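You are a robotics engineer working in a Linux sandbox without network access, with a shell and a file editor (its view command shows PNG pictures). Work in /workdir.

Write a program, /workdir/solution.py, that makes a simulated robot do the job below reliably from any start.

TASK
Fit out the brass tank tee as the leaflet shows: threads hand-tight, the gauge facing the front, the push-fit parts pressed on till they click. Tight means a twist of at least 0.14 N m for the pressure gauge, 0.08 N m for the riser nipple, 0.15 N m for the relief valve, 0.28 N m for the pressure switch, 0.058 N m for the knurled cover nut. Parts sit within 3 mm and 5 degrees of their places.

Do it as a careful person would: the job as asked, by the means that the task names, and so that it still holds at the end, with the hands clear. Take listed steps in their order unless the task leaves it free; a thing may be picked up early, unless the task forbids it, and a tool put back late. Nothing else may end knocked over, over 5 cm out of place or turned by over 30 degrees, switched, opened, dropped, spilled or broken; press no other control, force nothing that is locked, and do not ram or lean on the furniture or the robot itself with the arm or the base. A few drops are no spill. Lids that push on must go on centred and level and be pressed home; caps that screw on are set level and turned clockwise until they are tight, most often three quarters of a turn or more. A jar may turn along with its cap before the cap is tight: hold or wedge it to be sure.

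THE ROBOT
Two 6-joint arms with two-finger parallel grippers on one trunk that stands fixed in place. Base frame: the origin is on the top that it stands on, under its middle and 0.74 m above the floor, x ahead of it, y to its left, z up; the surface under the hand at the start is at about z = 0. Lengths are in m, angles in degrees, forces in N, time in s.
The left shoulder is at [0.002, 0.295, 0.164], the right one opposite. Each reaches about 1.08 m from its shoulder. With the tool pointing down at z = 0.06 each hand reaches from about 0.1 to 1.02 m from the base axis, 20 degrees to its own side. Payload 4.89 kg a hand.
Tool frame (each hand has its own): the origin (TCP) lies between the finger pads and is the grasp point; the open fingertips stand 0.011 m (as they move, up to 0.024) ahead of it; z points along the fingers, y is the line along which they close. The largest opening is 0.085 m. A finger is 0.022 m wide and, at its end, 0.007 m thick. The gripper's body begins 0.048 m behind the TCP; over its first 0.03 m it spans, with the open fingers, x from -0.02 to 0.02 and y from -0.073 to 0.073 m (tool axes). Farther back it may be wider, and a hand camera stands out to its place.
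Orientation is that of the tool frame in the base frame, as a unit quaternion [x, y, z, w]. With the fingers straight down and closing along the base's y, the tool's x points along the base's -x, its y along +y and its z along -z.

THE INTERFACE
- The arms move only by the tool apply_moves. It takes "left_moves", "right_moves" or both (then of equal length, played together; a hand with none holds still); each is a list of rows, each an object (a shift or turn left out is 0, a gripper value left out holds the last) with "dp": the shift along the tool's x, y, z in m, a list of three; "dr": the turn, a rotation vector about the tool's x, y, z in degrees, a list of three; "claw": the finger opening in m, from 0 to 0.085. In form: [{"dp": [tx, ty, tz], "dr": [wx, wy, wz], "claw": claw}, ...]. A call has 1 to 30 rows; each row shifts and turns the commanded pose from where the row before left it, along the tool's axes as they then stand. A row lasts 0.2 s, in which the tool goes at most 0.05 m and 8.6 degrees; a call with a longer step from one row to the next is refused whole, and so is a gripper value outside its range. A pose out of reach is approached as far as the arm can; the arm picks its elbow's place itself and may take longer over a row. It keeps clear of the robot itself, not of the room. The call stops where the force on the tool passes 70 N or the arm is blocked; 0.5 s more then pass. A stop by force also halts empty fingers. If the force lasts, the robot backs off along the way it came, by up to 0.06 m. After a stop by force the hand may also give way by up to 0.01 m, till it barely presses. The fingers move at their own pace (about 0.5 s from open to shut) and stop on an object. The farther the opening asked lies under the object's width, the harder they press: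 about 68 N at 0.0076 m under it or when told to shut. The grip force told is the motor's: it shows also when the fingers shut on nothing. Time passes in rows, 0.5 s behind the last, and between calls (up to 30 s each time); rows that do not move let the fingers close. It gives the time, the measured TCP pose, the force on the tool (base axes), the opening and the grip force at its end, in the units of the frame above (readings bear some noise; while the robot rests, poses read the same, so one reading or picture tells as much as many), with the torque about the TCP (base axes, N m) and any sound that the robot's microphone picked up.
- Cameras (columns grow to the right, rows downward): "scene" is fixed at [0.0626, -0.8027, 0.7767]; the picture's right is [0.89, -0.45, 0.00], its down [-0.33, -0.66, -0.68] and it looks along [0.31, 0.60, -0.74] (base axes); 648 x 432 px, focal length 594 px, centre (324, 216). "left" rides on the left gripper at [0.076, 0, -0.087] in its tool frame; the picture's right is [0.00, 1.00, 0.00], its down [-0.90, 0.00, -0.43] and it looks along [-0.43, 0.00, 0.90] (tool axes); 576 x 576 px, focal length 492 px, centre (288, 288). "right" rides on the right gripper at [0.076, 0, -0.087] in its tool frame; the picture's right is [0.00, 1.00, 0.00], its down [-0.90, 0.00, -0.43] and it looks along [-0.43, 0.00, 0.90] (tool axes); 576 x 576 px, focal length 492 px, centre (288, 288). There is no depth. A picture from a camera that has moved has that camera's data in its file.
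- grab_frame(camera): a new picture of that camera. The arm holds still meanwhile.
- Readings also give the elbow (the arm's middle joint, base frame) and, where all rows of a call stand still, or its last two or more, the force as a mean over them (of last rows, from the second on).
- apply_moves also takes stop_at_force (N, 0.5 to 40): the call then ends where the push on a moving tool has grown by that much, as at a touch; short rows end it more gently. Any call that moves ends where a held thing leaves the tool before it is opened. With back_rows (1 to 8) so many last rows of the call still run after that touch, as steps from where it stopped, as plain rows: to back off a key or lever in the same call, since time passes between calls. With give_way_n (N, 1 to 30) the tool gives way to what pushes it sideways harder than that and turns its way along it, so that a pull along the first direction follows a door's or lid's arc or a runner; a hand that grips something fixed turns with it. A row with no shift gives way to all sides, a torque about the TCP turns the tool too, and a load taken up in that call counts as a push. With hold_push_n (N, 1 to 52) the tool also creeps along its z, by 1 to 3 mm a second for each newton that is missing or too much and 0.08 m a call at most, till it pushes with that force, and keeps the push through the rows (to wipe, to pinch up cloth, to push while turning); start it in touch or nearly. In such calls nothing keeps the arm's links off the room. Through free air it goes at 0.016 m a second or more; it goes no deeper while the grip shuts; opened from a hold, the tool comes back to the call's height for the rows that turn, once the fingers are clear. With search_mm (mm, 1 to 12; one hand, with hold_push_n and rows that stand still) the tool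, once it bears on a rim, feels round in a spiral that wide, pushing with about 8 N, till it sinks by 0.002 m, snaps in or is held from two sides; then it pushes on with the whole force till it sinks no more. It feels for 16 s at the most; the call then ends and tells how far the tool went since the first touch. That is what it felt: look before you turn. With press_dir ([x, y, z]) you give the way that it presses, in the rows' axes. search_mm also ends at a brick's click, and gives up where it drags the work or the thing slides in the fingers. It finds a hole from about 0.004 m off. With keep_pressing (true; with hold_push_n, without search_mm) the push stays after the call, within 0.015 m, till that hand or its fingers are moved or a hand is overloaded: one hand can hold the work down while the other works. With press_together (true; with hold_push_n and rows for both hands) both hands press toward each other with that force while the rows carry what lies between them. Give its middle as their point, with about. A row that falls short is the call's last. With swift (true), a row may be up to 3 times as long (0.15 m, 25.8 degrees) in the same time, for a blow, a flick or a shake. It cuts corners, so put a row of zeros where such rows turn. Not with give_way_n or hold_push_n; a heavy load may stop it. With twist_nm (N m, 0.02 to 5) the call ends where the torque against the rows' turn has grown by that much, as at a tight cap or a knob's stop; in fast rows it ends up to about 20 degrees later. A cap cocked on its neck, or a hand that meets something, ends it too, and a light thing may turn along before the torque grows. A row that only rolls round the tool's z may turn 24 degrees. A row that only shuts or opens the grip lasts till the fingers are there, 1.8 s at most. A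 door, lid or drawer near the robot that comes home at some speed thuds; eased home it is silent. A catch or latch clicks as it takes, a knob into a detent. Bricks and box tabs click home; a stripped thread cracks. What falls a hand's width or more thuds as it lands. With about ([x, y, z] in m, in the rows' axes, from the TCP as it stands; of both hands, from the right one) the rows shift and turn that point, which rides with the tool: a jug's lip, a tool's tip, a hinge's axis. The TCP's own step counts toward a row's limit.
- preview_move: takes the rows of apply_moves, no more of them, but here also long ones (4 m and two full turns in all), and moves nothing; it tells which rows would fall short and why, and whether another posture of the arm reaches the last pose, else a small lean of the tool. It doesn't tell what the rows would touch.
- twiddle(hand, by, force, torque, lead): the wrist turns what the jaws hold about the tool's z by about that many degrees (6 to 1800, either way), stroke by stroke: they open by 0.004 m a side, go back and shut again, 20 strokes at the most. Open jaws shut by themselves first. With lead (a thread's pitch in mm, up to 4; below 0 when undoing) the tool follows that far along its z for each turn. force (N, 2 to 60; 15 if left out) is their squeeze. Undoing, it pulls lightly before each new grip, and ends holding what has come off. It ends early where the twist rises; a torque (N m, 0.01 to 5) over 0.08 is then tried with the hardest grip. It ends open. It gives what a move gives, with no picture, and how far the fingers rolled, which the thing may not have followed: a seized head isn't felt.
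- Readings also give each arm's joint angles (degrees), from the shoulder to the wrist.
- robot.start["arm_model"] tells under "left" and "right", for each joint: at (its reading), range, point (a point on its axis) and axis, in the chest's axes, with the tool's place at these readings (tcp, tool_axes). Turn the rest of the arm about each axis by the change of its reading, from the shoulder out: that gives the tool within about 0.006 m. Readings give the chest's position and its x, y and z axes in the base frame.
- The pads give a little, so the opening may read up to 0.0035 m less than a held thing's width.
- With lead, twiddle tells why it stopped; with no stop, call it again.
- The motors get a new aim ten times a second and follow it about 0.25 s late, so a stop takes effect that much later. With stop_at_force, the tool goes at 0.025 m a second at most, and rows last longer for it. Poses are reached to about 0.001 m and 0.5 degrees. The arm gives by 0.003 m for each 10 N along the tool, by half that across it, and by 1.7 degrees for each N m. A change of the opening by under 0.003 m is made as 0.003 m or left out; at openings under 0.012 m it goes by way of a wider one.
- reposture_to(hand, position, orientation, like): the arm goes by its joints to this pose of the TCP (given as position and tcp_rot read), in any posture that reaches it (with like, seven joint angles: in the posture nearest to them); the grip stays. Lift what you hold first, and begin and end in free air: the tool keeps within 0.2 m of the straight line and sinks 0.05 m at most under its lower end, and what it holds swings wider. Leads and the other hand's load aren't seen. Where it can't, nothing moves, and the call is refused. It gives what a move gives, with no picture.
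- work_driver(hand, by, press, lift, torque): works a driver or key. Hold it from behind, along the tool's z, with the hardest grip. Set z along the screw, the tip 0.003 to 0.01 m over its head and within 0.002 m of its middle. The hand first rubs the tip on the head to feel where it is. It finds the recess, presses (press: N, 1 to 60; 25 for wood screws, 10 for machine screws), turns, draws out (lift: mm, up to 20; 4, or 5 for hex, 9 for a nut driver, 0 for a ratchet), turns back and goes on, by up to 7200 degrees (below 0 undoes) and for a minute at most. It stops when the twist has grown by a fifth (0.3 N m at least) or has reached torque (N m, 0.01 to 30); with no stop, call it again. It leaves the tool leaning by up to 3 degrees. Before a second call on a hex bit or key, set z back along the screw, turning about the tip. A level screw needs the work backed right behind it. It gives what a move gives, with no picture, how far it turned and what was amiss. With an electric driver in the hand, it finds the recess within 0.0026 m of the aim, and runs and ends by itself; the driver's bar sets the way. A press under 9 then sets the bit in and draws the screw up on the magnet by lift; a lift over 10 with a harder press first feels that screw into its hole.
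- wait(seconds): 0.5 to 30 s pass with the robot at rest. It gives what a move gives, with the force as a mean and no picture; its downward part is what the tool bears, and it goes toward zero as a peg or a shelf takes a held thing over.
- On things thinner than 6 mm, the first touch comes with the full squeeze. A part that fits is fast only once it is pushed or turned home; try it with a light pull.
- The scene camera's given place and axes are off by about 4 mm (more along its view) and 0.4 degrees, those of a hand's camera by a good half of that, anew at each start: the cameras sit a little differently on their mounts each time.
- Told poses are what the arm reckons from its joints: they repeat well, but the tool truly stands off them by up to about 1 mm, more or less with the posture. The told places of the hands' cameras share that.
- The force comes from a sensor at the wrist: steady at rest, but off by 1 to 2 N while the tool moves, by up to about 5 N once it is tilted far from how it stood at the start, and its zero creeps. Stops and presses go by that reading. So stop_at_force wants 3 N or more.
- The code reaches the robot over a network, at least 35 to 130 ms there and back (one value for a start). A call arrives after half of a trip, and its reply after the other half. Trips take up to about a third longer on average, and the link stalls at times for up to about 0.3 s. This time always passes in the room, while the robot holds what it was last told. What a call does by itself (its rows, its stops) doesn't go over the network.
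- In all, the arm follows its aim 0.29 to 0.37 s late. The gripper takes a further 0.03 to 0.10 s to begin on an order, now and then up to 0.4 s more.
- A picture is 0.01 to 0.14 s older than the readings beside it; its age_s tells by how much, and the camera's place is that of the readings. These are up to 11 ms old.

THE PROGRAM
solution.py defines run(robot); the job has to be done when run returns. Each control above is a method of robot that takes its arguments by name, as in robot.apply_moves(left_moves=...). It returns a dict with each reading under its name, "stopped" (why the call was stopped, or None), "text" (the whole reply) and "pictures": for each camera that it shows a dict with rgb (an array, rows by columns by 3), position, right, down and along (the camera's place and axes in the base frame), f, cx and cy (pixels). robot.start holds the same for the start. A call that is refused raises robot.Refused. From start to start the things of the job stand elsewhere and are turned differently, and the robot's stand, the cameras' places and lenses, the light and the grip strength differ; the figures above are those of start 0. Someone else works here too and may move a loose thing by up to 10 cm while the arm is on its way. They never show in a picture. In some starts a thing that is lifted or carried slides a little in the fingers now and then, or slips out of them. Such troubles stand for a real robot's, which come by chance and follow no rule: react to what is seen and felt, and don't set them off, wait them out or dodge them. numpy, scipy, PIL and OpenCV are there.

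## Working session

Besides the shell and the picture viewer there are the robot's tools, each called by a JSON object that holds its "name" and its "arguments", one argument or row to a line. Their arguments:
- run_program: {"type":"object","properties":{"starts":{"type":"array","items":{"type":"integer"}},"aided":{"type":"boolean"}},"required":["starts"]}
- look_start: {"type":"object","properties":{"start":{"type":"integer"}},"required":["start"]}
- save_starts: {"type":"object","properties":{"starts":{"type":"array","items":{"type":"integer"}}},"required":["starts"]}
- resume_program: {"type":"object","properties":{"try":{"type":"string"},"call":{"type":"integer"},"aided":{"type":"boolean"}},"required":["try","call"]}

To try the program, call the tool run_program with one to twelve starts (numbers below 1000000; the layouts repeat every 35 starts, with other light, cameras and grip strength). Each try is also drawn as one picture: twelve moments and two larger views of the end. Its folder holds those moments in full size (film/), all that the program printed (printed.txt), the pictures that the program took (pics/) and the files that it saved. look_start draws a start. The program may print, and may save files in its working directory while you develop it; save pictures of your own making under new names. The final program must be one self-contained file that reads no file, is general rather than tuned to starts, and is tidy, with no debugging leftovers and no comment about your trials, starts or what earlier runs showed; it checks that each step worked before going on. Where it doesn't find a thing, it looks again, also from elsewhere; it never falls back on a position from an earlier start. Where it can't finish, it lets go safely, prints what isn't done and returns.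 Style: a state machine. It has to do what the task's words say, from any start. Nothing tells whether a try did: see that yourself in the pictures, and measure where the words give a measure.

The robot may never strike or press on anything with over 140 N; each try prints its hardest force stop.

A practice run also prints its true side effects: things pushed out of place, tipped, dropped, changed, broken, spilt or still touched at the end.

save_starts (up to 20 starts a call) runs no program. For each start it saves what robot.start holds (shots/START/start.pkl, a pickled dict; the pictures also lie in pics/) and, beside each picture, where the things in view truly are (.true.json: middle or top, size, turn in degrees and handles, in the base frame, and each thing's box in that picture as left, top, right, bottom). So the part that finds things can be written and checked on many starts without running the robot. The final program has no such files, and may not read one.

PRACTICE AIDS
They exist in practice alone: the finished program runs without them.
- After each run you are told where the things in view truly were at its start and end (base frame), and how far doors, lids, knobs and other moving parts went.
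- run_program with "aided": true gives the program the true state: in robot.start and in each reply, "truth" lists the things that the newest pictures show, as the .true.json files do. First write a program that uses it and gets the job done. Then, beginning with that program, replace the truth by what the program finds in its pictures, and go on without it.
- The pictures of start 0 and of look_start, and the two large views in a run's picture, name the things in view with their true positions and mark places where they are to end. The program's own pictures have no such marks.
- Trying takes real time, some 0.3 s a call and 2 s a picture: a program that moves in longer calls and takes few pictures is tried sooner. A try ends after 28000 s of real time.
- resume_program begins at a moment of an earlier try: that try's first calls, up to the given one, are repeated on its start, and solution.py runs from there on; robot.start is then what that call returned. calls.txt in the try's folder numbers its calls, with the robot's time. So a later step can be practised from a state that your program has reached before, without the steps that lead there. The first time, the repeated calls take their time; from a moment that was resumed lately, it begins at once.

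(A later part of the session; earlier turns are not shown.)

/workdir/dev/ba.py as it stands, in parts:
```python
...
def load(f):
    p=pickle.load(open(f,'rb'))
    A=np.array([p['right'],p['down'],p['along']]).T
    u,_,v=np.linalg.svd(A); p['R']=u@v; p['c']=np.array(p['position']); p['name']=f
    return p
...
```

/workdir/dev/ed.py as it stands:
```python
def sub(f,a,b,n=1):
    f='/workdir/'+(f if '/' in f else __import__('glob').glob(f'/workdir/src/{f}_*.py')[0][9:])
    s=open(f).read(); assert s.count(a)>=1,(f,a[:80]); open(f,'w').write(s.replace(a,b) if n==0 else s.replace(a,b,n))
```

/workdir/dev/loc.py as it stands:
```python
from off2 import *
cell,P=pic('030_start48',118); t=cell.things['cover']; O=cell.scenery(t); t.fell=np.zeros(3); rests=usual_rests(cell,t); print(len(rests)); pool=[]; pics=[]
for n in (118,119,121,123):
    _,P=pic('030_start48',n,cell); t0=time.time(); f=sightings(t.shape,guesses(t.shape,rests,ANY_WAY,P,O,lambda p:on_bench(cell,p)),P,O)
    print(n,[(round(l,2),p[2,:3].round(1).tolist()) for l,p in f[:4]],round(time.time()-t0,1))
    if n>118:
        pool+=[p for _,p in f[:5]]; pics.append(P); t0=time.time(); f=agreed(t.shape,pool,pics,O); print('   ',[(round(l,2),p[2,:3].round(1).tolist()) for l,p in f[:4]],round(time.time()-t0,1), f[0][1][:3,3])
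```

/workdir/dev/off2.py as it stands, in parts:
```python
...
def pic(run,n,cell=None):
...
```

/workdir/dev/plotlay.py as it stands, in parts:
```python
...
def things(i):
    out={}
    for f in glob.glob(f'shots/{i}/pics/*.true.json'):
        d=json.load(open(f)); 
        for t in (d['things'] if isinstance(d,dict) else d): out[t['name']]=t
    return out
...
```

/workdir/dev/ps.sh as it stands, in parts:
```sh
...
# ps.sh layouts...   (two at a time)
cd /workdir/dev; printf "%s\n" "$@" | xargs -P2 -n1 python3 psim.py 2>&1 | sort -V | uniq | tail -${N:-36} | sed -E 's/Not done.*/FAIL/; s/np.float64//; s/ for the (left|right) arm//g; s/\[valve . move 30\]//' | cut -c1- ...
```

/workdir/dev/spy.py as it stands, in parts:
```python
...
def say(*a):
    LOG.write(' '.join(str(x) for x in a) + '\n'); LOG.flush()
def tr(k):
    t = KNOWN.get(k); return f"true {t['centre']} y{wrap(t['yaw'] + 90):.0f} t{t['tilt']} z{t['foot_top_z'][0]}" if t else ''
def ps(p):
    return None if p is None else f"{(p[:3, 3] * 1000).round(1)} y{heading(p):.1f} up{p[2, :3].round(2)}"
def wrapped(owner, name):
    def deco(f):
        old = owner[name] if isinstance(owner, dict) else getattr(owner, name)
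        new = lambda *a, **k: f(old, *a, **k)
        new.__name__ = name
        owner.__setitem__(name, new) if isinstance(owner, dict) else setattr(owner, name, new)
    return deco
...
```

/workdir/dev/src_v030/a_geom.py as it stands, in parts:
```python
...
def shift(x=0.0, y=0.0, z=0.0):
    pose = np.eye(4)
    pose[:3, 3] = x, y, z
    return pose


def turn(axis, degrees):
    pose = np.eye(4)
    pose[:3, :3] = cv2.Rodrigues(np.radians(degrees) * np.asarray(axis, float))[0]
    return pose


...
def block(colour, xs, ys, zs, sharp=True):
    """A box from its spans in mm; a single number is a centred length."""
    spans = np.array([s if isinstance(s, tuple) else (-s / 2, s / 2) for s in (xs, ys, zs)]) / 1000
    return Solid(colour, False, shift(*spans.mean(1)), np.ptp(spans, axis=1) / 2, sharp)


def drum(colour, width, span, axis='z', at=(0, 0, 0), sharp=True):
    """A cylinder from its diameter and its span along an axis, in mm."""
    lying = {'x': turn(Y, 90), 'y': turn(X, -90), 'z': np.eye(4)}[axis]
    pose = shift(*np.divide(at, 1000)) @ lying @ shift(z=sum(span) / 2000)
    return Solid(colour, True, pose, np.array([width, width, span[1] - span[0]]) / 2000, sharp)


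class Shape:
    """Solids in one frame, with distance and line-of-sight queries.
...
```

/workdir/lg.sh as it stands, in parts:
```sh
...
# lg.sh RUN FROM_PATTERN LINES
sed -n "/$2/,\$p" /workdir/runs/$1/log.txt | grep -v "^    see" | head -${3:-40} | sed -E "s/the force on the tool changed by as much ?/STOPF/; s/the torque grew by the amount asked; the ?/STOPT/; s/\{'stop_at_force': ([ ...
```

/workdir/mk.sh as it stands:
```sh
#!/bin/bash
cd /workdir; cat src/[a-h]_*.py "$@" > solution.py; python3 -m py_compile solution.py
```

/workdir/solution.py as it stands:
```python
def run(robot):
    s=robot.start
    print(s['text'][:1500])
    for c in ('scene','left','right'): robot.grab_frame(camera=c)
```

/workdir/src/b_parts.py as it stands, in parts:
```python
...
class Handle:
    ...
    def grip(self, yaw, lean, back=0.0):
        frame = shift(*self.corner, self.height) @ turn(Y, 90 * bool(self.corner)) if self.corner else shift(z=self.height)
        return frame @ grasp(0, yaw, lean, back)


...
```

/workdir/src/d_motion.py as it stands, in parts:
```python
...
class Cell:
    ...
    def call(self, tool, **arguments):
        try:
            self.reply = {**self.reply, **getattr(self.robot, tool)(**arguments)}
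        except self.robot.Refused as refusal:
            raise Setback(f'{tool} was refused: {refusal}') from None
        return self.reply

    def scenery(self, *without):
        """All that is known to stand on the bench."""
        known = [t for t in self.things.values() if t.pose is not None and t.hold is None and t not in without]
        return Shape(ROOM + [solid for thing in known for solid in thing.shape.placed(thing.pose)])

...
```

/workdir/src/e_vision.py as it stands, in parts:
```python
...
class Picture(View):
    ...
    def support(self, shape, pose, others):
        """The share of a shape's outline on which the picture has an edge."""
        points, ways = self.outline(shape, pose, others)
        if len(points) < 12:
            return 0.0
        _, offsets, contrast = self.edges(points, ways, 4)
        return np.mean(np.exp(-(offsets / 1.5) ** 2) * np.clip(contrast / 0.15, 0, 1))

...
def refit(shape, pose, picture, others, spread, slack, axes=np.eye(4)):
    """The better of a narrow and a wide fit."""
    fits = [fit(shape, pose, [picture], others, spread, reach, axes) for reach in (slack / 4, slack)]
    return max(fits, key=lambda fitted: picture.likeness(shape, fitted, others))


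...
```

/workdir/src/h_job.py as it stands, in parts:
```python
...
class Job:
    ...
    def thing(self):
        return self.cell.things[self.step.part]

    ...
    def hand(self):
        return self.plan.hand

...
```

View /workdir/viz/m.png

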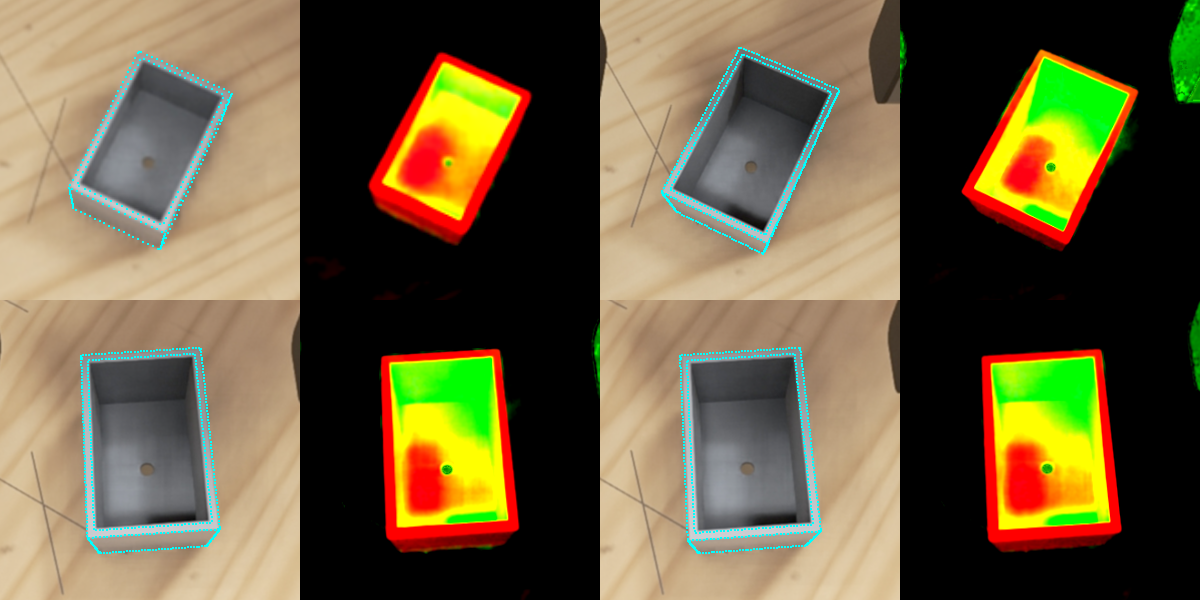

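```bash
cd /workdir/dev; python3 - <<'E'
from ed import sub
sub('e',"""    'blue': (""","""    'drab': ((-4.0, 0.6), (0.12, 0.7), (-0.35, 0.03)),
    'blue': (""")
sub('e',"if colour in ('grey', 'blue') else 1)","if colour in ('grey', 'drab', 'blue') else 1)")
sub('b',"block('grey', 56, 86, (0, 52)), drum('dark', 7, (51.6, 52.1)), block('shade', 50, 80, (-0.1, 0.4))","block('drab', 56, 86, (0, 52)), drum('shade', 7, (51.6, 52.1)), block('drab', 48, 78, (-0.1, 0.4))")
E
python3 - <<'E'
from off2 import *
Ps=[pic('030_start48',n) for n in (119,121,123)]
for w,h in ((3,52),(3.5,52),(4,52),(4.5,52),(4,51),(4,53)):
    S=Shape([block('drab',56,86,(0,h)),block('drab',56-2*w,86-2*w,(-.1,.4))]); out=[]
    for cell,P in Ps:
        O=cell.scenery(cell.things['cover']); p=refit(S,shift(.405,-.646,h/1000)@turn(Z,34)@turn(X,180),P,O,UPRIGHT,.006); out.append(P.support(S,p,O))
    print(w,h,np.round(out,2))
E
python3 loc.py | sed 's/np.float64//g'
```

```text
3 52 [0.61 0.52 0.5 ]
3.5 52 [0.73 0.65 0.61]
4 52 [0.88 0.83 0.8 ]
4.5 52 [0.77 0.68 0.65]
4 51 [0.92 0.9  0.89]
4 53 [0.77 0.7  0.68]
24
118 [((0.87), [0.0, -0.0, -1.0]), ((0.86), [0.0, 1.0, 0.0]), ((0.79), [1.0, 0.0, -0.0]), ((0.71), [-1.0, 0.2, -0.0])] 2.9
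119 [((0.86), [-0.0, 0.0, -1.0]), ((0.66), [0.0, 1.0, 0.0]), ((0.65), [-0.0, -1.0, 0.0]), ((0.62), [-1.0, 0.1, -0.0])] 2.1
    [((0.93), [0.0, 0.0, -1.0]), ((0.64), [0.1, 1.0, 0.0]), ((0.64), [-0.1, -1.0, 0.0]), ((0.57), [-1.0, 0.1, -0.0])] 0.7 [ 0.4051 -0.6464  0.0509]
121 [((0.81), [-0.0, 0.0, -1.0]), ((0.67), [0.2, -1.0, -0.1]), ((0.59), [0.0, 1.0, -0.1]), ((0.55), [1.0, 0.0, -0.1])] 2.4
    [((0.91), [-0.0, -0.0, -1.0]), ((0.55), [-1.0, 0.2, -0.0]), ((0.55), [1.0, -0.2, -0.0]), ((0.51), [0.1, 1.0, 0.0])] 2.3 [ 0.4052 -0.6463  0.0505]
123 [((0.78), [-0.0, 0.0, -1.0]), ((0.58), [1.0, 0.1, -0.1]), ((0.58), [-1.0, -0.1, -0.1]), ((0.57), [-0.1, 1.0, 0.1])] 2.3
    [((0.9), [-0.0, -0.0, -1.0]), ((0.54), [1.0, -0.1, -0.0]), ((0.54), [-1.0, 0.1, -0.0]), ((0.41), [0.1, 1.0, 0.0])] 5.6 [ 0.4052 -0.6463  0.0504]
```

```bash
cd /workdir; cat > dev/drop.py <<'E'

# practice drops: each part is let go once on its way, then found and stood up again
PATIENCE = 7; LIMIT = 5000; DROPPED = set(); FIT = set(); SKIP = set(); RNG = []
@wrapped(Cell, 'call')
def _(old, cell, tool, **k):
    if time.time() - T0 > LIMIT: say('TIME IS UP'); raise TimeoutError
    return old(cell, tool, **k)
@wrapped(Hand, 'run')
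def _(old, hand, legs):
    if hand.load and hand.load.name not in DROPPED and legs:
        RNG[:] = RNG or [np.random.default_rng(int(abs(hand.cell.robot.start['right_position'][0]) * 1e4) + SEED)]
        DROPPED.add(hand.load.name); cut = RNG[0].integers(1, sum(map(len, legs)) + 1); part = []
        for leg in legs:
            if cut > 0: part.append(leg[:cut]); cut -= len(leg)
        old(hand, part); say('DROP', hand.load.name, ps(hand.pose))
        load, hand.load = hand.load, None; hand.grip(hand.opening + 0.012); hand.cell.call('wait', seconds=1); hand.load = load; hand.grip(0)
        return
    return old(hand, legs)
@wrapped(Job, 'pick')
def _(old, job):
    if job.plan.final and job.step.part in DROPPED and job.step.part not in FIT:
        say('RECOVERED', job.step.part, job.tries[job.step.part], ps(job.thing.pose), tr(job.step.part)); return skip(job)
    return old(job)
def skip(job):
    job.steps.pop(0); job.tried = []
    return job.find if job.steps else job.finish
@wrapped(Job, 'find')
def _(old, job):
    if job.step.part in SKIP: return skip(job)
    if job.tries[job.step.part] >= PATIENCE:
        say('GAVE UP', job.step.part, tr(job.step.part)); return skip(job)
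    return old(job)
def seat(job):
    step, T = job.step, np.eye(4)
    while True:
        T = shift(*step.seat) @ T
        if step.base == 'tee': return job.cell.things['tee'].pose @ T
        step = next(s for s in STEPS if s.part == step.base)
Job.seat = property(seat); SEED = 0
@wrapped(G, 'agreed')
def _(old, shape, poses, pictures, others):
    t = time.time(); r = old(shape, poses, pictures, others)
    say('    agreed', [p.n for p in pictures], [f'{l:.2f} {ps(p)}' for l, p in r[:2]], f'{time.time() - t:.1f}s'); return r
E
./mk.sh dev/spy.py dev/drop.py
```

```text
(no output)
```

{"name": "run_program", "arguments": {
  "starts": [45,50],
  "aided": true
}}

```text
start 45: the program ran to its end; ended at 2167 s after 730 calls; force stops 0; side effects: tt relief was dropped, not set down; tt switch was dropped, not set down; tt gauge was dropped, not set down; tt end was dropped, not set down; tt valve was dropped, not set down; picture: runs/038_start45/film.png
truly, at the start (base frame, m): switch cover middle [0.246, -0.589, 0.026], turned 145.0 degrees; pressure gauge middle [0.266, 0.14, 0.067], turned -90.0 degrees; relief valve middle [0.423, 0.14, 0.067], turned -90.0 degrees; riser nipple middle [0.346, 0.14, 0.057], turned -90.0 degrees; pressure switch middle [0.296, -0.44, 0.064], turned -90.0 degrees; knurled cover nut middle [0.218, -0.298, 0.008], turned -151.0 degrees; push-fit ball valve middle [0.408, 0.329, 0.019], turned 167.0 degrees; blue pipe stub middle [0.411, -0.44, 0.061], turned -90.0 degrees; push-fit end cap middle [0.21, -0.151, 0.016], turned 120.0 degrees; leaflet middle [0.55, -0.135, 0.133], turned -94.0 degrees
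truly, at the end (base frame, m): switch cover middle [0.312, -0.542, 0.026], turned 169.0 degrees; pressure gauge middle [0.002, 0.076, 0.023], turned 150.0 degrees; relief valve middle [0.564, -0.708, 0.038], turned 146.0 degrees; riser nipple middle [0.402, 0.282, 0.007], turned 74.0 degrees; pressure switch middle [0.417, -0.657, 0.044], turned 30.0 degrees; knurled cover nut middle [0.569, 0.298, 0.008], turned 91.0 degrees; push-fit ball valve middle [0.463, 0.4, 0.041], turned -119.0 degrees; blue pipe stub middle [0.118, 0.099, 0.055], turned 94.0 degrees
pressure gauge: the gauge slipped out of the fingers
riser nipple: the nipple slipped out of the fingers
riser nipple: no grip reaches it
riser nipple: no grip reaches it
riser nipple: no grip reaches it
riser nipple: no grip reaches it
riser nipple: no grip reaches it
riser nipple: no grip reaches it
relief valve: the relief slipped out of the fingers
pressure switch: the switch slipped out of the fingers
pressure switch: the right arm did not get there: out of reach
switch cover: the cover slipped out of the fingers
knurled cover nut: no free way for the left arm
knurled cover nut: the nut slipped out of the fingers
ball valve: the valve slipped out of the fingers
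ball valve: the valve is no longer where it was
blue pipe: the pipe slipped out of the fingers
end cap: the cap slipped out of the fingers
All parts are fitted.

start 50: the program crashed; ended at 4117 s after 1009 calls; force stops 0; side effects: none; picture: runs/038_start50/film.png
truly, at the start (base frame, m): switch cover middle [0.523, -0.41, 0.026], turned -126.0 degrees; pressure gauge middle [0.267, 0.24, 0.067], turned -90.0 degrees; relief valve middle [0.423, 0.24, 0.067], turned -90.0 degrees; riser nipple middle [0.346, 0.24, 0.057], turned -90.0 degrees; pressure switch middle [0.296, -0.34, 0.064], turned -90.0 degrees; knurled cover nut middle [0.444, -0.509, 0.008], turned -23.0 degrees; push-fit ball valve middle [0.366, 0.381, 0.019], turned 170.0 degrees; blue pipe stub middle [0.411, -0.34, 0.061], turned -90.0 degrees; push-fit end cap middle [0.21, 0.145, 0.016], turned 46.0 degrees; leaflet middle [0.631, -0.121, 0.133], turned -92.0 degrees
truly, at the end (base frame, m): switch cover middle [0.523, -0.41, 0.026], turned -126.0 degrees; relief valve middle [0.423, 0.24, 0.067], turned -90.0 degrees; riser nipple middle [0.346, 0.24, 0.057], turned -90.0 degrees; pressure switch middle [0.296, -0.34, 0.064], turned -90.0 degrees; knurled cover nut middle [0.444, -0.509, 0.008], turned -23.0 degrees; push-fit ball valve middle [0.366, 0.381, 0.019], turned 170.0 degrees; blue pipe stub middle [0.411, -0.34, 0.061], turned -90.0 degrees; push-fit end cap middle [0.21, 0.145, 0.016], turned 46.0 degrees; leaflet middle [0.631, -0.121, 0.133], turned -92.0 degrees
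pressure gauge: the gauge slipped out of the fingers
Traceback (most recent call last):
  File "solution.py", line 1703, in run
    try: job.run()
         ~~~~~~~^^
  File "solution.py", line 1351, in run
    state = state()
  File "solution.py", line 1647, in <lambda>
    new = lambda *a, **k: f(old, *a, **k)
                          ~^^^^^^^^^^^^^^
  File "solution.py", line 1738, in _
    return old(job)
  File "solution.py", line 1647, in <lambda>
    new = lambda *a, **k: f(old, *a, **k)
                          ~^^^^^^^^^^^^^^
  File "solution.py", line 1699, in _
    try: return old(job)
                ~~~^^^^^
  File "solution.py", line 1378, in find
    locate(self.cell, self.thing, usual_rests(self.cell, self.thing), likely=[shift(z=0.004) @ self.seat] * bool(fell_on))
    ~~~~~~^^^^^^^^^^^^^^^^^^^^^^^^^^^^^^^^^^^^^^^^^^^^^^^^^^^^^^^^^^^^^^^^^^^^^^^^^^^^^^^^^^^^^^^^^^^^^^^^^^^^^^^^^^^^^^^^
  File "solution.py", line 1647, in <lambda>
    new = lambda *a, **k: f(old, *a, **k)
                          ~^^^^^^^^^^^^^^
  File "solution.py", line 1689, in _
    old(cell, thing, *a, **k); say('  located', thing.name, thing.seen.n, ps(thing.pose), tr(thing.name))
    ~~~^^^^^^^^^^^^^^^^^^^^^^
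  File "solution.py", line 1214, in locate
    close = look(cell, points[points[:, 2] > 0.004], np.clip(1.15 * shape.size, 0.22, 0.6), others, avoid=[p.eye for p in pictures])
  File "solution.py", line 1154, in look
    return Picture(view.hand)
  File "solution.py", line 1647, in <lambda>
    new = lambda *a, **k: f(old, *a, **k)
                          ~^^^^^^^^^^^^^^
  File "solution.py", line 1669, in _
    data = data or cell.call('grab_frame', camera=hand.name)['pictures'][hand.name]
                   ~~~~~~~~~^^^^^^^^^^^^^^^^^^^^^^^^^^^^^^^^
  File "solution.py", line 1647, in <lambda>
    new = lambda *a, **k: f(old, *a, **k)
                          ~^^^^^^^^^^^^^^
  File "solution.py", line 1712, in _
    if time.time() - T0 > LIMIT: say('TIME IS UP'); raise TimeoutError
                                                    ^^^^^^^^^^^^^^^^^^
TimeoutError
```

```bash
cd /workdir; sq() { sed -E 's/the force on the tool changed by as much/STOPF/; s/ +/ /g; s/-0\. /0 /g; s/\[ /[/g; s/up\[0\.? 0\.? 1\.? ?\]//g' ; }; grep -E "^(DROP|RECOV|GAVE|SETBACK|  located|    !!)" runs/038_start45/log.txt | sed -n '9,$p' | sq | cut -c1-210;  grep -E "^(DROP|RECOV|GAVE|SETBACK|    !!)" runs/038_start50/log.txt | sq | cut -c1-200; grep -c agreed runs/038_start50/log.txt
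```

```text
DROP gauge [290.3 89.1 183.6] y-90.1 up[0 0 -1.]
SETBACK carry the gauge slipped out of the fingers true [0.116, -0.042, 0.023] y-65 t75 z-0.013
 located gauge 36 [83.5 -56.3 8.5] y-65.5 up[0. -0.94 0.34] true [0.116, -0.042, 0.023] y-65 t75 z-0.013
RECOVERED gauge 2 [162.4 -51.9 0 ] y-179.3  true [0.161, -0.05, 0.038] y-180 t0 z0.0
DROP nipple [352.8 113. 178. ] y-19.8 up[0 0 -1.]
SETBACK carry the nipple slipped out of the fingers true [0.351, 0.113, 0.089] y-5 t0 z0.038
 located nipple 56 [451.8 266.3 6.2] y163.2 up[-0.38 0.92 0. ] true [0.402, 0.282, 0.007] y163 t90 z-0.002
SETBACK choose_grip no grip reaches it true [0.402, 0.282, 0.007] y163 t90 z-0.002
 located nipple 59 [354.6 295.9 6.1] y-17.3 up[-0.38 0.92 0 ] true [0.402, 0.282, 0.007] y163 t90 z-0.002
SETBACK choose_grip no grip reaches it true [0.402, 0.282, 0.007] y163 t90 z-0.002
 located nipple 62 [451.9 266.4 5.8] y163.6 up[-0.38 0.92 0. ] true [0.402, 0.282, 0.007] y163 t90 z-0.002
SETBACK choose_grip no grip reaches it true [0.402, 0.282, 0.007] y163 t90 z-0.002
 located nipple 65 [354.6 295.8 6.1] y-17.1 up[-0.38 0.92 0 ] true [0.402, 0.282, 0.007] y163 t90 z-0.002
SETBACK choose_grip no grip reaches it true [0.402, 0.282, 0.007] y163 t90 z-0.002
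 located nipple 68 [355. 295.7 6.3] y-16.8 up[-0.38 0.92 0. ] true [0.402, 0.282, 0.007] y163 t90 z-0.002
SETBACK choose_grip no grip reaches it true [0.402, 0.282, 0.007] y163 t90 z-0.002
 located nipple 71 [354.7 295.9 6.2] y-17.6 up[-0.38 0.92 -0.01] true [0.402, 0.282, 0.007] y163 t90 z-0.002
SETBACK choose_grip no grip reaches it true [0.402, 0.282, 0.007] y163 t90 z-0.002
GAVE UP nipple true [0.402, 0.282, 0.007] y163 t90 z-0.002
DROP relief [361.2 -137.5 238.8] y-0.1 up[0. 0 -1.]
SETBACK carry the relief slipped out of the fingers true [0.402, -0.093, 0.014] y-165 t90 z0.0
 located relief 79 [366.4 -104.9 13.5] y-179.4 up[0.01 -1. 0 ] true [0.402, -0.093, 0.014] y-165 t90 z0.0
 !! ['stopped in row 19 (right hand): the arm was blocked (forearm on something outside); the commanded pose is now the measured one'] [-35.2, -20.1, 0.0, 105.2, 85.3, 89.7, -0.1] [-52.2, 32.9, 0.0, 141.3, 233.
 !! ['stopped in row 3 (right hand): the arm was blocked (forearm on something outside); the commanded pose is now the measured one'] [-35.2, -20.1, 0.0, 105.2, 85.3, 89.7, -0.1] [-52.6, 33.0, 0.0, 141.2, 233.5
RECOVERED relief 3 [563.5 -710.3 0.2] y-122.7  true [0.564, -0.708, 0.038] y-124 t0 z0.0
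DROP switch [316.1 -111. 285.7] y89.8 up[0. 0 -1.]
SETBACK carry the switch slipped out of the fingers true [0.316, -0.113, 0.124] y-178 t0 z0.08
 located switch 126 [175. -138.5 36. ] y-0.7 up[0.92 0 -0.4 ] true [0.135, -0.138, 0.019] y-180 t113 z-0.024
 !! ["right hand out of reach, approached as far as the arm can: row 1 (row 1: the arm would meet the robot's body; short by 0.005 m and 4.0 degrees)"] [7.7, 22.5, 0.0, 80.8, 93.2, 66.9, -114.5] [90.9, -13.4, 0
SETBACK pick the right arm did not get there: out of reach true [0.135, -0.138, 0.019] y-180 t113 z-0.024
RECOVERED switch 3 [416.8 -657. 0.1] y-58.8  true [0.417, -0.657, 0.044] y120 t0 z0.0
DROP cover [311.6 -542.2 157.1] y-10.8 up[0. 0 -1.]
SETBACK carry the cover slipped out of the fingers true [0.312, -0.542, 0.026] y-101 t0 z0.0
 located cover 136 [311.5 -542.1 -0.5] y79.2  true [0.312, -0.542, 0.026] y-101 t0 z0.0
RECOVERED cover 1 [311.5 -542.1 -0.5] y79.2  true [0.312, -0.542, 0.026] y-101 t0 z0.0
SETBACK pick no free way for the left arm true [0.218, -0.298, 0.008] y-61 t0 z0.0
DROP nut [301.9 -176.8 277.6] y-52.0 up[0 0 -1.]
SETBACK carry the nut slipped out of the fingers true [0.13, 0.064, 0.007] y-50 t90 z-0.003
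 located nut 144 [134.6 57.7 7.5] y130.7 up[-0.61 -0.79 -0.01] true [0.13, 0.064, 0.007] y-50 t90 z-0.003
RECOVERED nut 3 [569.1 298.8 -0.1] y-30.0  true [0.569, 0.298, 0.008] y-179 t0 z0.0
DROP valve [369.6 -292.5 356. ] y-10.9 up[0.53 0.33 -0.78]
SETBACK carry the valve slipped out of the fingers true [0.436, -0.343, 0.019] y-92 t90 z-0.011
 located valve 155 [429.2 -301.4 16.7] y-90.6 up[-0.26 -0.97 -0.01] true [0.436, -0.343, 0.019] y-92 t90 z-0.011
 !! ['stopped in row 18 (right hand): the arm was blocked (forearm on something outside); the commanded pose is now the measured one'] [-12.8, -11.9, 0.0, 131.9, 113.0, 82.6, 46.8] [-18.6, 32.9, 0.0, 142.0, 235
 !! ['stopped in row 3 (right hand): the arm was blocked (forearm on something outside); the commanded pose is now the measured one'] [-12.8, -11.9, 0.0, 131.9, 113.0, 82.6, 46.8] [-18.0, 33.2, 0.0, 141.8, 236.
SETBACK set_down the valve is no longer where it was true [0.68, -0.449, 0.019] y-26 t90 z-0.011
 !! ["right hand out of reach, approached as far as the arm can: row 4 (row 4: the arm would meet the robot's body; short by 0.012 m and 0.0 degrees)"] [-12.8, -11.9, 0.0, 131.9, 113.0, 82.6, 46.8] [-19.8, 9.6,
 located valve 167 [639.9 -437.8 17. ] y-25.2 up[-0.27 -0.96 0 ] true [0.68, -0.449, 0.019] y-26 t90 z-0.011
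RECOVERED valve 5 [470.7 396.8 -0.2] y-30.4  true [0.463, 0.4, 0.041] y-29 t0 z0.0
DROP pipe [374.7 -338.2 253. ] y-4.3 up[0. 0. -1.]
SETBACK carry the pipe slipped out of the fingers true [0.435, -0.15, 0.011] y2 t90 z-0.001
 located pipe 182 [380.3 -152.1 11. ] y2.4 up[-0.38 -0.92 0 ] true [0.435, -0.15, 0.011] y2 t90 z-0.001
RECOVERED pipe 3 [118. 98.1 -0.1] y60.0  true [0.118, 0.099, 0.055] y-176 t0 z0.0
DROP cap [316.3 -258.9 296.8] y17.1 up[0. 0. -1.]
SETBACK carry the cap slipped out of the fingers true [0.421, 0.042, 0.016] y-110 t90 z0.0
 located cap 199 [426.1 56.8 15.3] y-115.0 up[-0.13 -0.99 0.01] true [0.421, 0.042, 0.016] y-110 t90 z0.0
RECOVERED cap 2 [215. -702.1 0.2] y0.0  true [0.215, -0.701, 0.016] y82 t0 z0.0
DROP gauge [313.4 108.9 201.7] y-90.1 up[0. 0 -1.]
SETBACK carry the gauge slipped out of the fingers true [0.007, -0.193, 0.012] y-95 t90 z0.0
 !! ['left hand out of reach, approached as far as the arm can: row 26 (row 26: the arm would meet the other arm; short by 0.017 m and 2.0 degrees)'] [69.1, 39.5, 0.0, 61.5, 102.9, 80.2, -79.0] [-5.0,
 !! ['right hand out of reach, approached as far as the arm can: row 25 (row 25: the arm would meet the other arm; short by 0.019 m and 4.0 degrees)'] [-69.9, -20.0, 0.0, 104.9, 85.0, 90.1, -0.1] [63.
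 !! ['right hand out of reach, approached as far as the arm can: row 4 (row 4: the arm would meet the other arm; short by 0.024 m and 2.0 degrees)'] [-70.0, -19.9, 0.0, 104.9, 84.9, 90.0, 0.1] [74.8, 
 !! ['right hand out of reach, approached as far as the arm can: row 1 (row 1: the arm would meet the other arm; short by 0.003 m and 1.0 degrees)'] [-125.1, -40.1, 0.0, 125.0, 85.1, 89.9, 0.0] [70.4,
 !! ['right hand out of reach, approached as far as the arm can: row 13 (row 13: the arm would meet the other arm; short by 0.006 m and 2.0 degrees)'] [-125.0, -40.1, 0.0, 125.0, 85.1, 90.0, 0.0] [81.
 !! ['left hand out of reach, approached as far as the arm can: row 14 (row 14: the arm would meet the other arm; short by 0.008 m and 4.0 degrees)'] [64.5, 34.8, 0.0, 70.1, 107.9, 68.0, 78.1] [-4.9, 
 !! ['left hand out of reach, approached as far as the arm can: row 1 (row 1: the arm would meet the other arm; short by 0.004 m and 0.0 degrees)'] [64.5, 35.0, 0.0, 67.2, 104.6, 62.9, 95.0] [-4.9, -2
 !! ['left hand out of reach, approached as far as the arm can: row 1 (row 1: the arm would meet the other arm; short by 0.03 m and 5.0 degrees)'] [64.6, 35.1, 0.0, 67.1, 104.5, 63.0, 95.0] [-4.9, -20
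 !! ['right hand out of reach, approached as far as the arm can: row 2 (row 2: the arm would meet the other arm; short by 0.007 m and 4.0 degrees)'] [-124.8, -40.2, 0.0, 125.0, 85.0, 90.0, 0.0] [74.4,
 !! ['left hand out of reach, approached as far as the arm can: row 5 (row 5: the arm would meet the other arm; short by 0.006 m and 1.0 degrees)'] [73.7, 24.9, 0.0, 79.6, 114.2, 87.1, -15.0] [-124.9,
81
```

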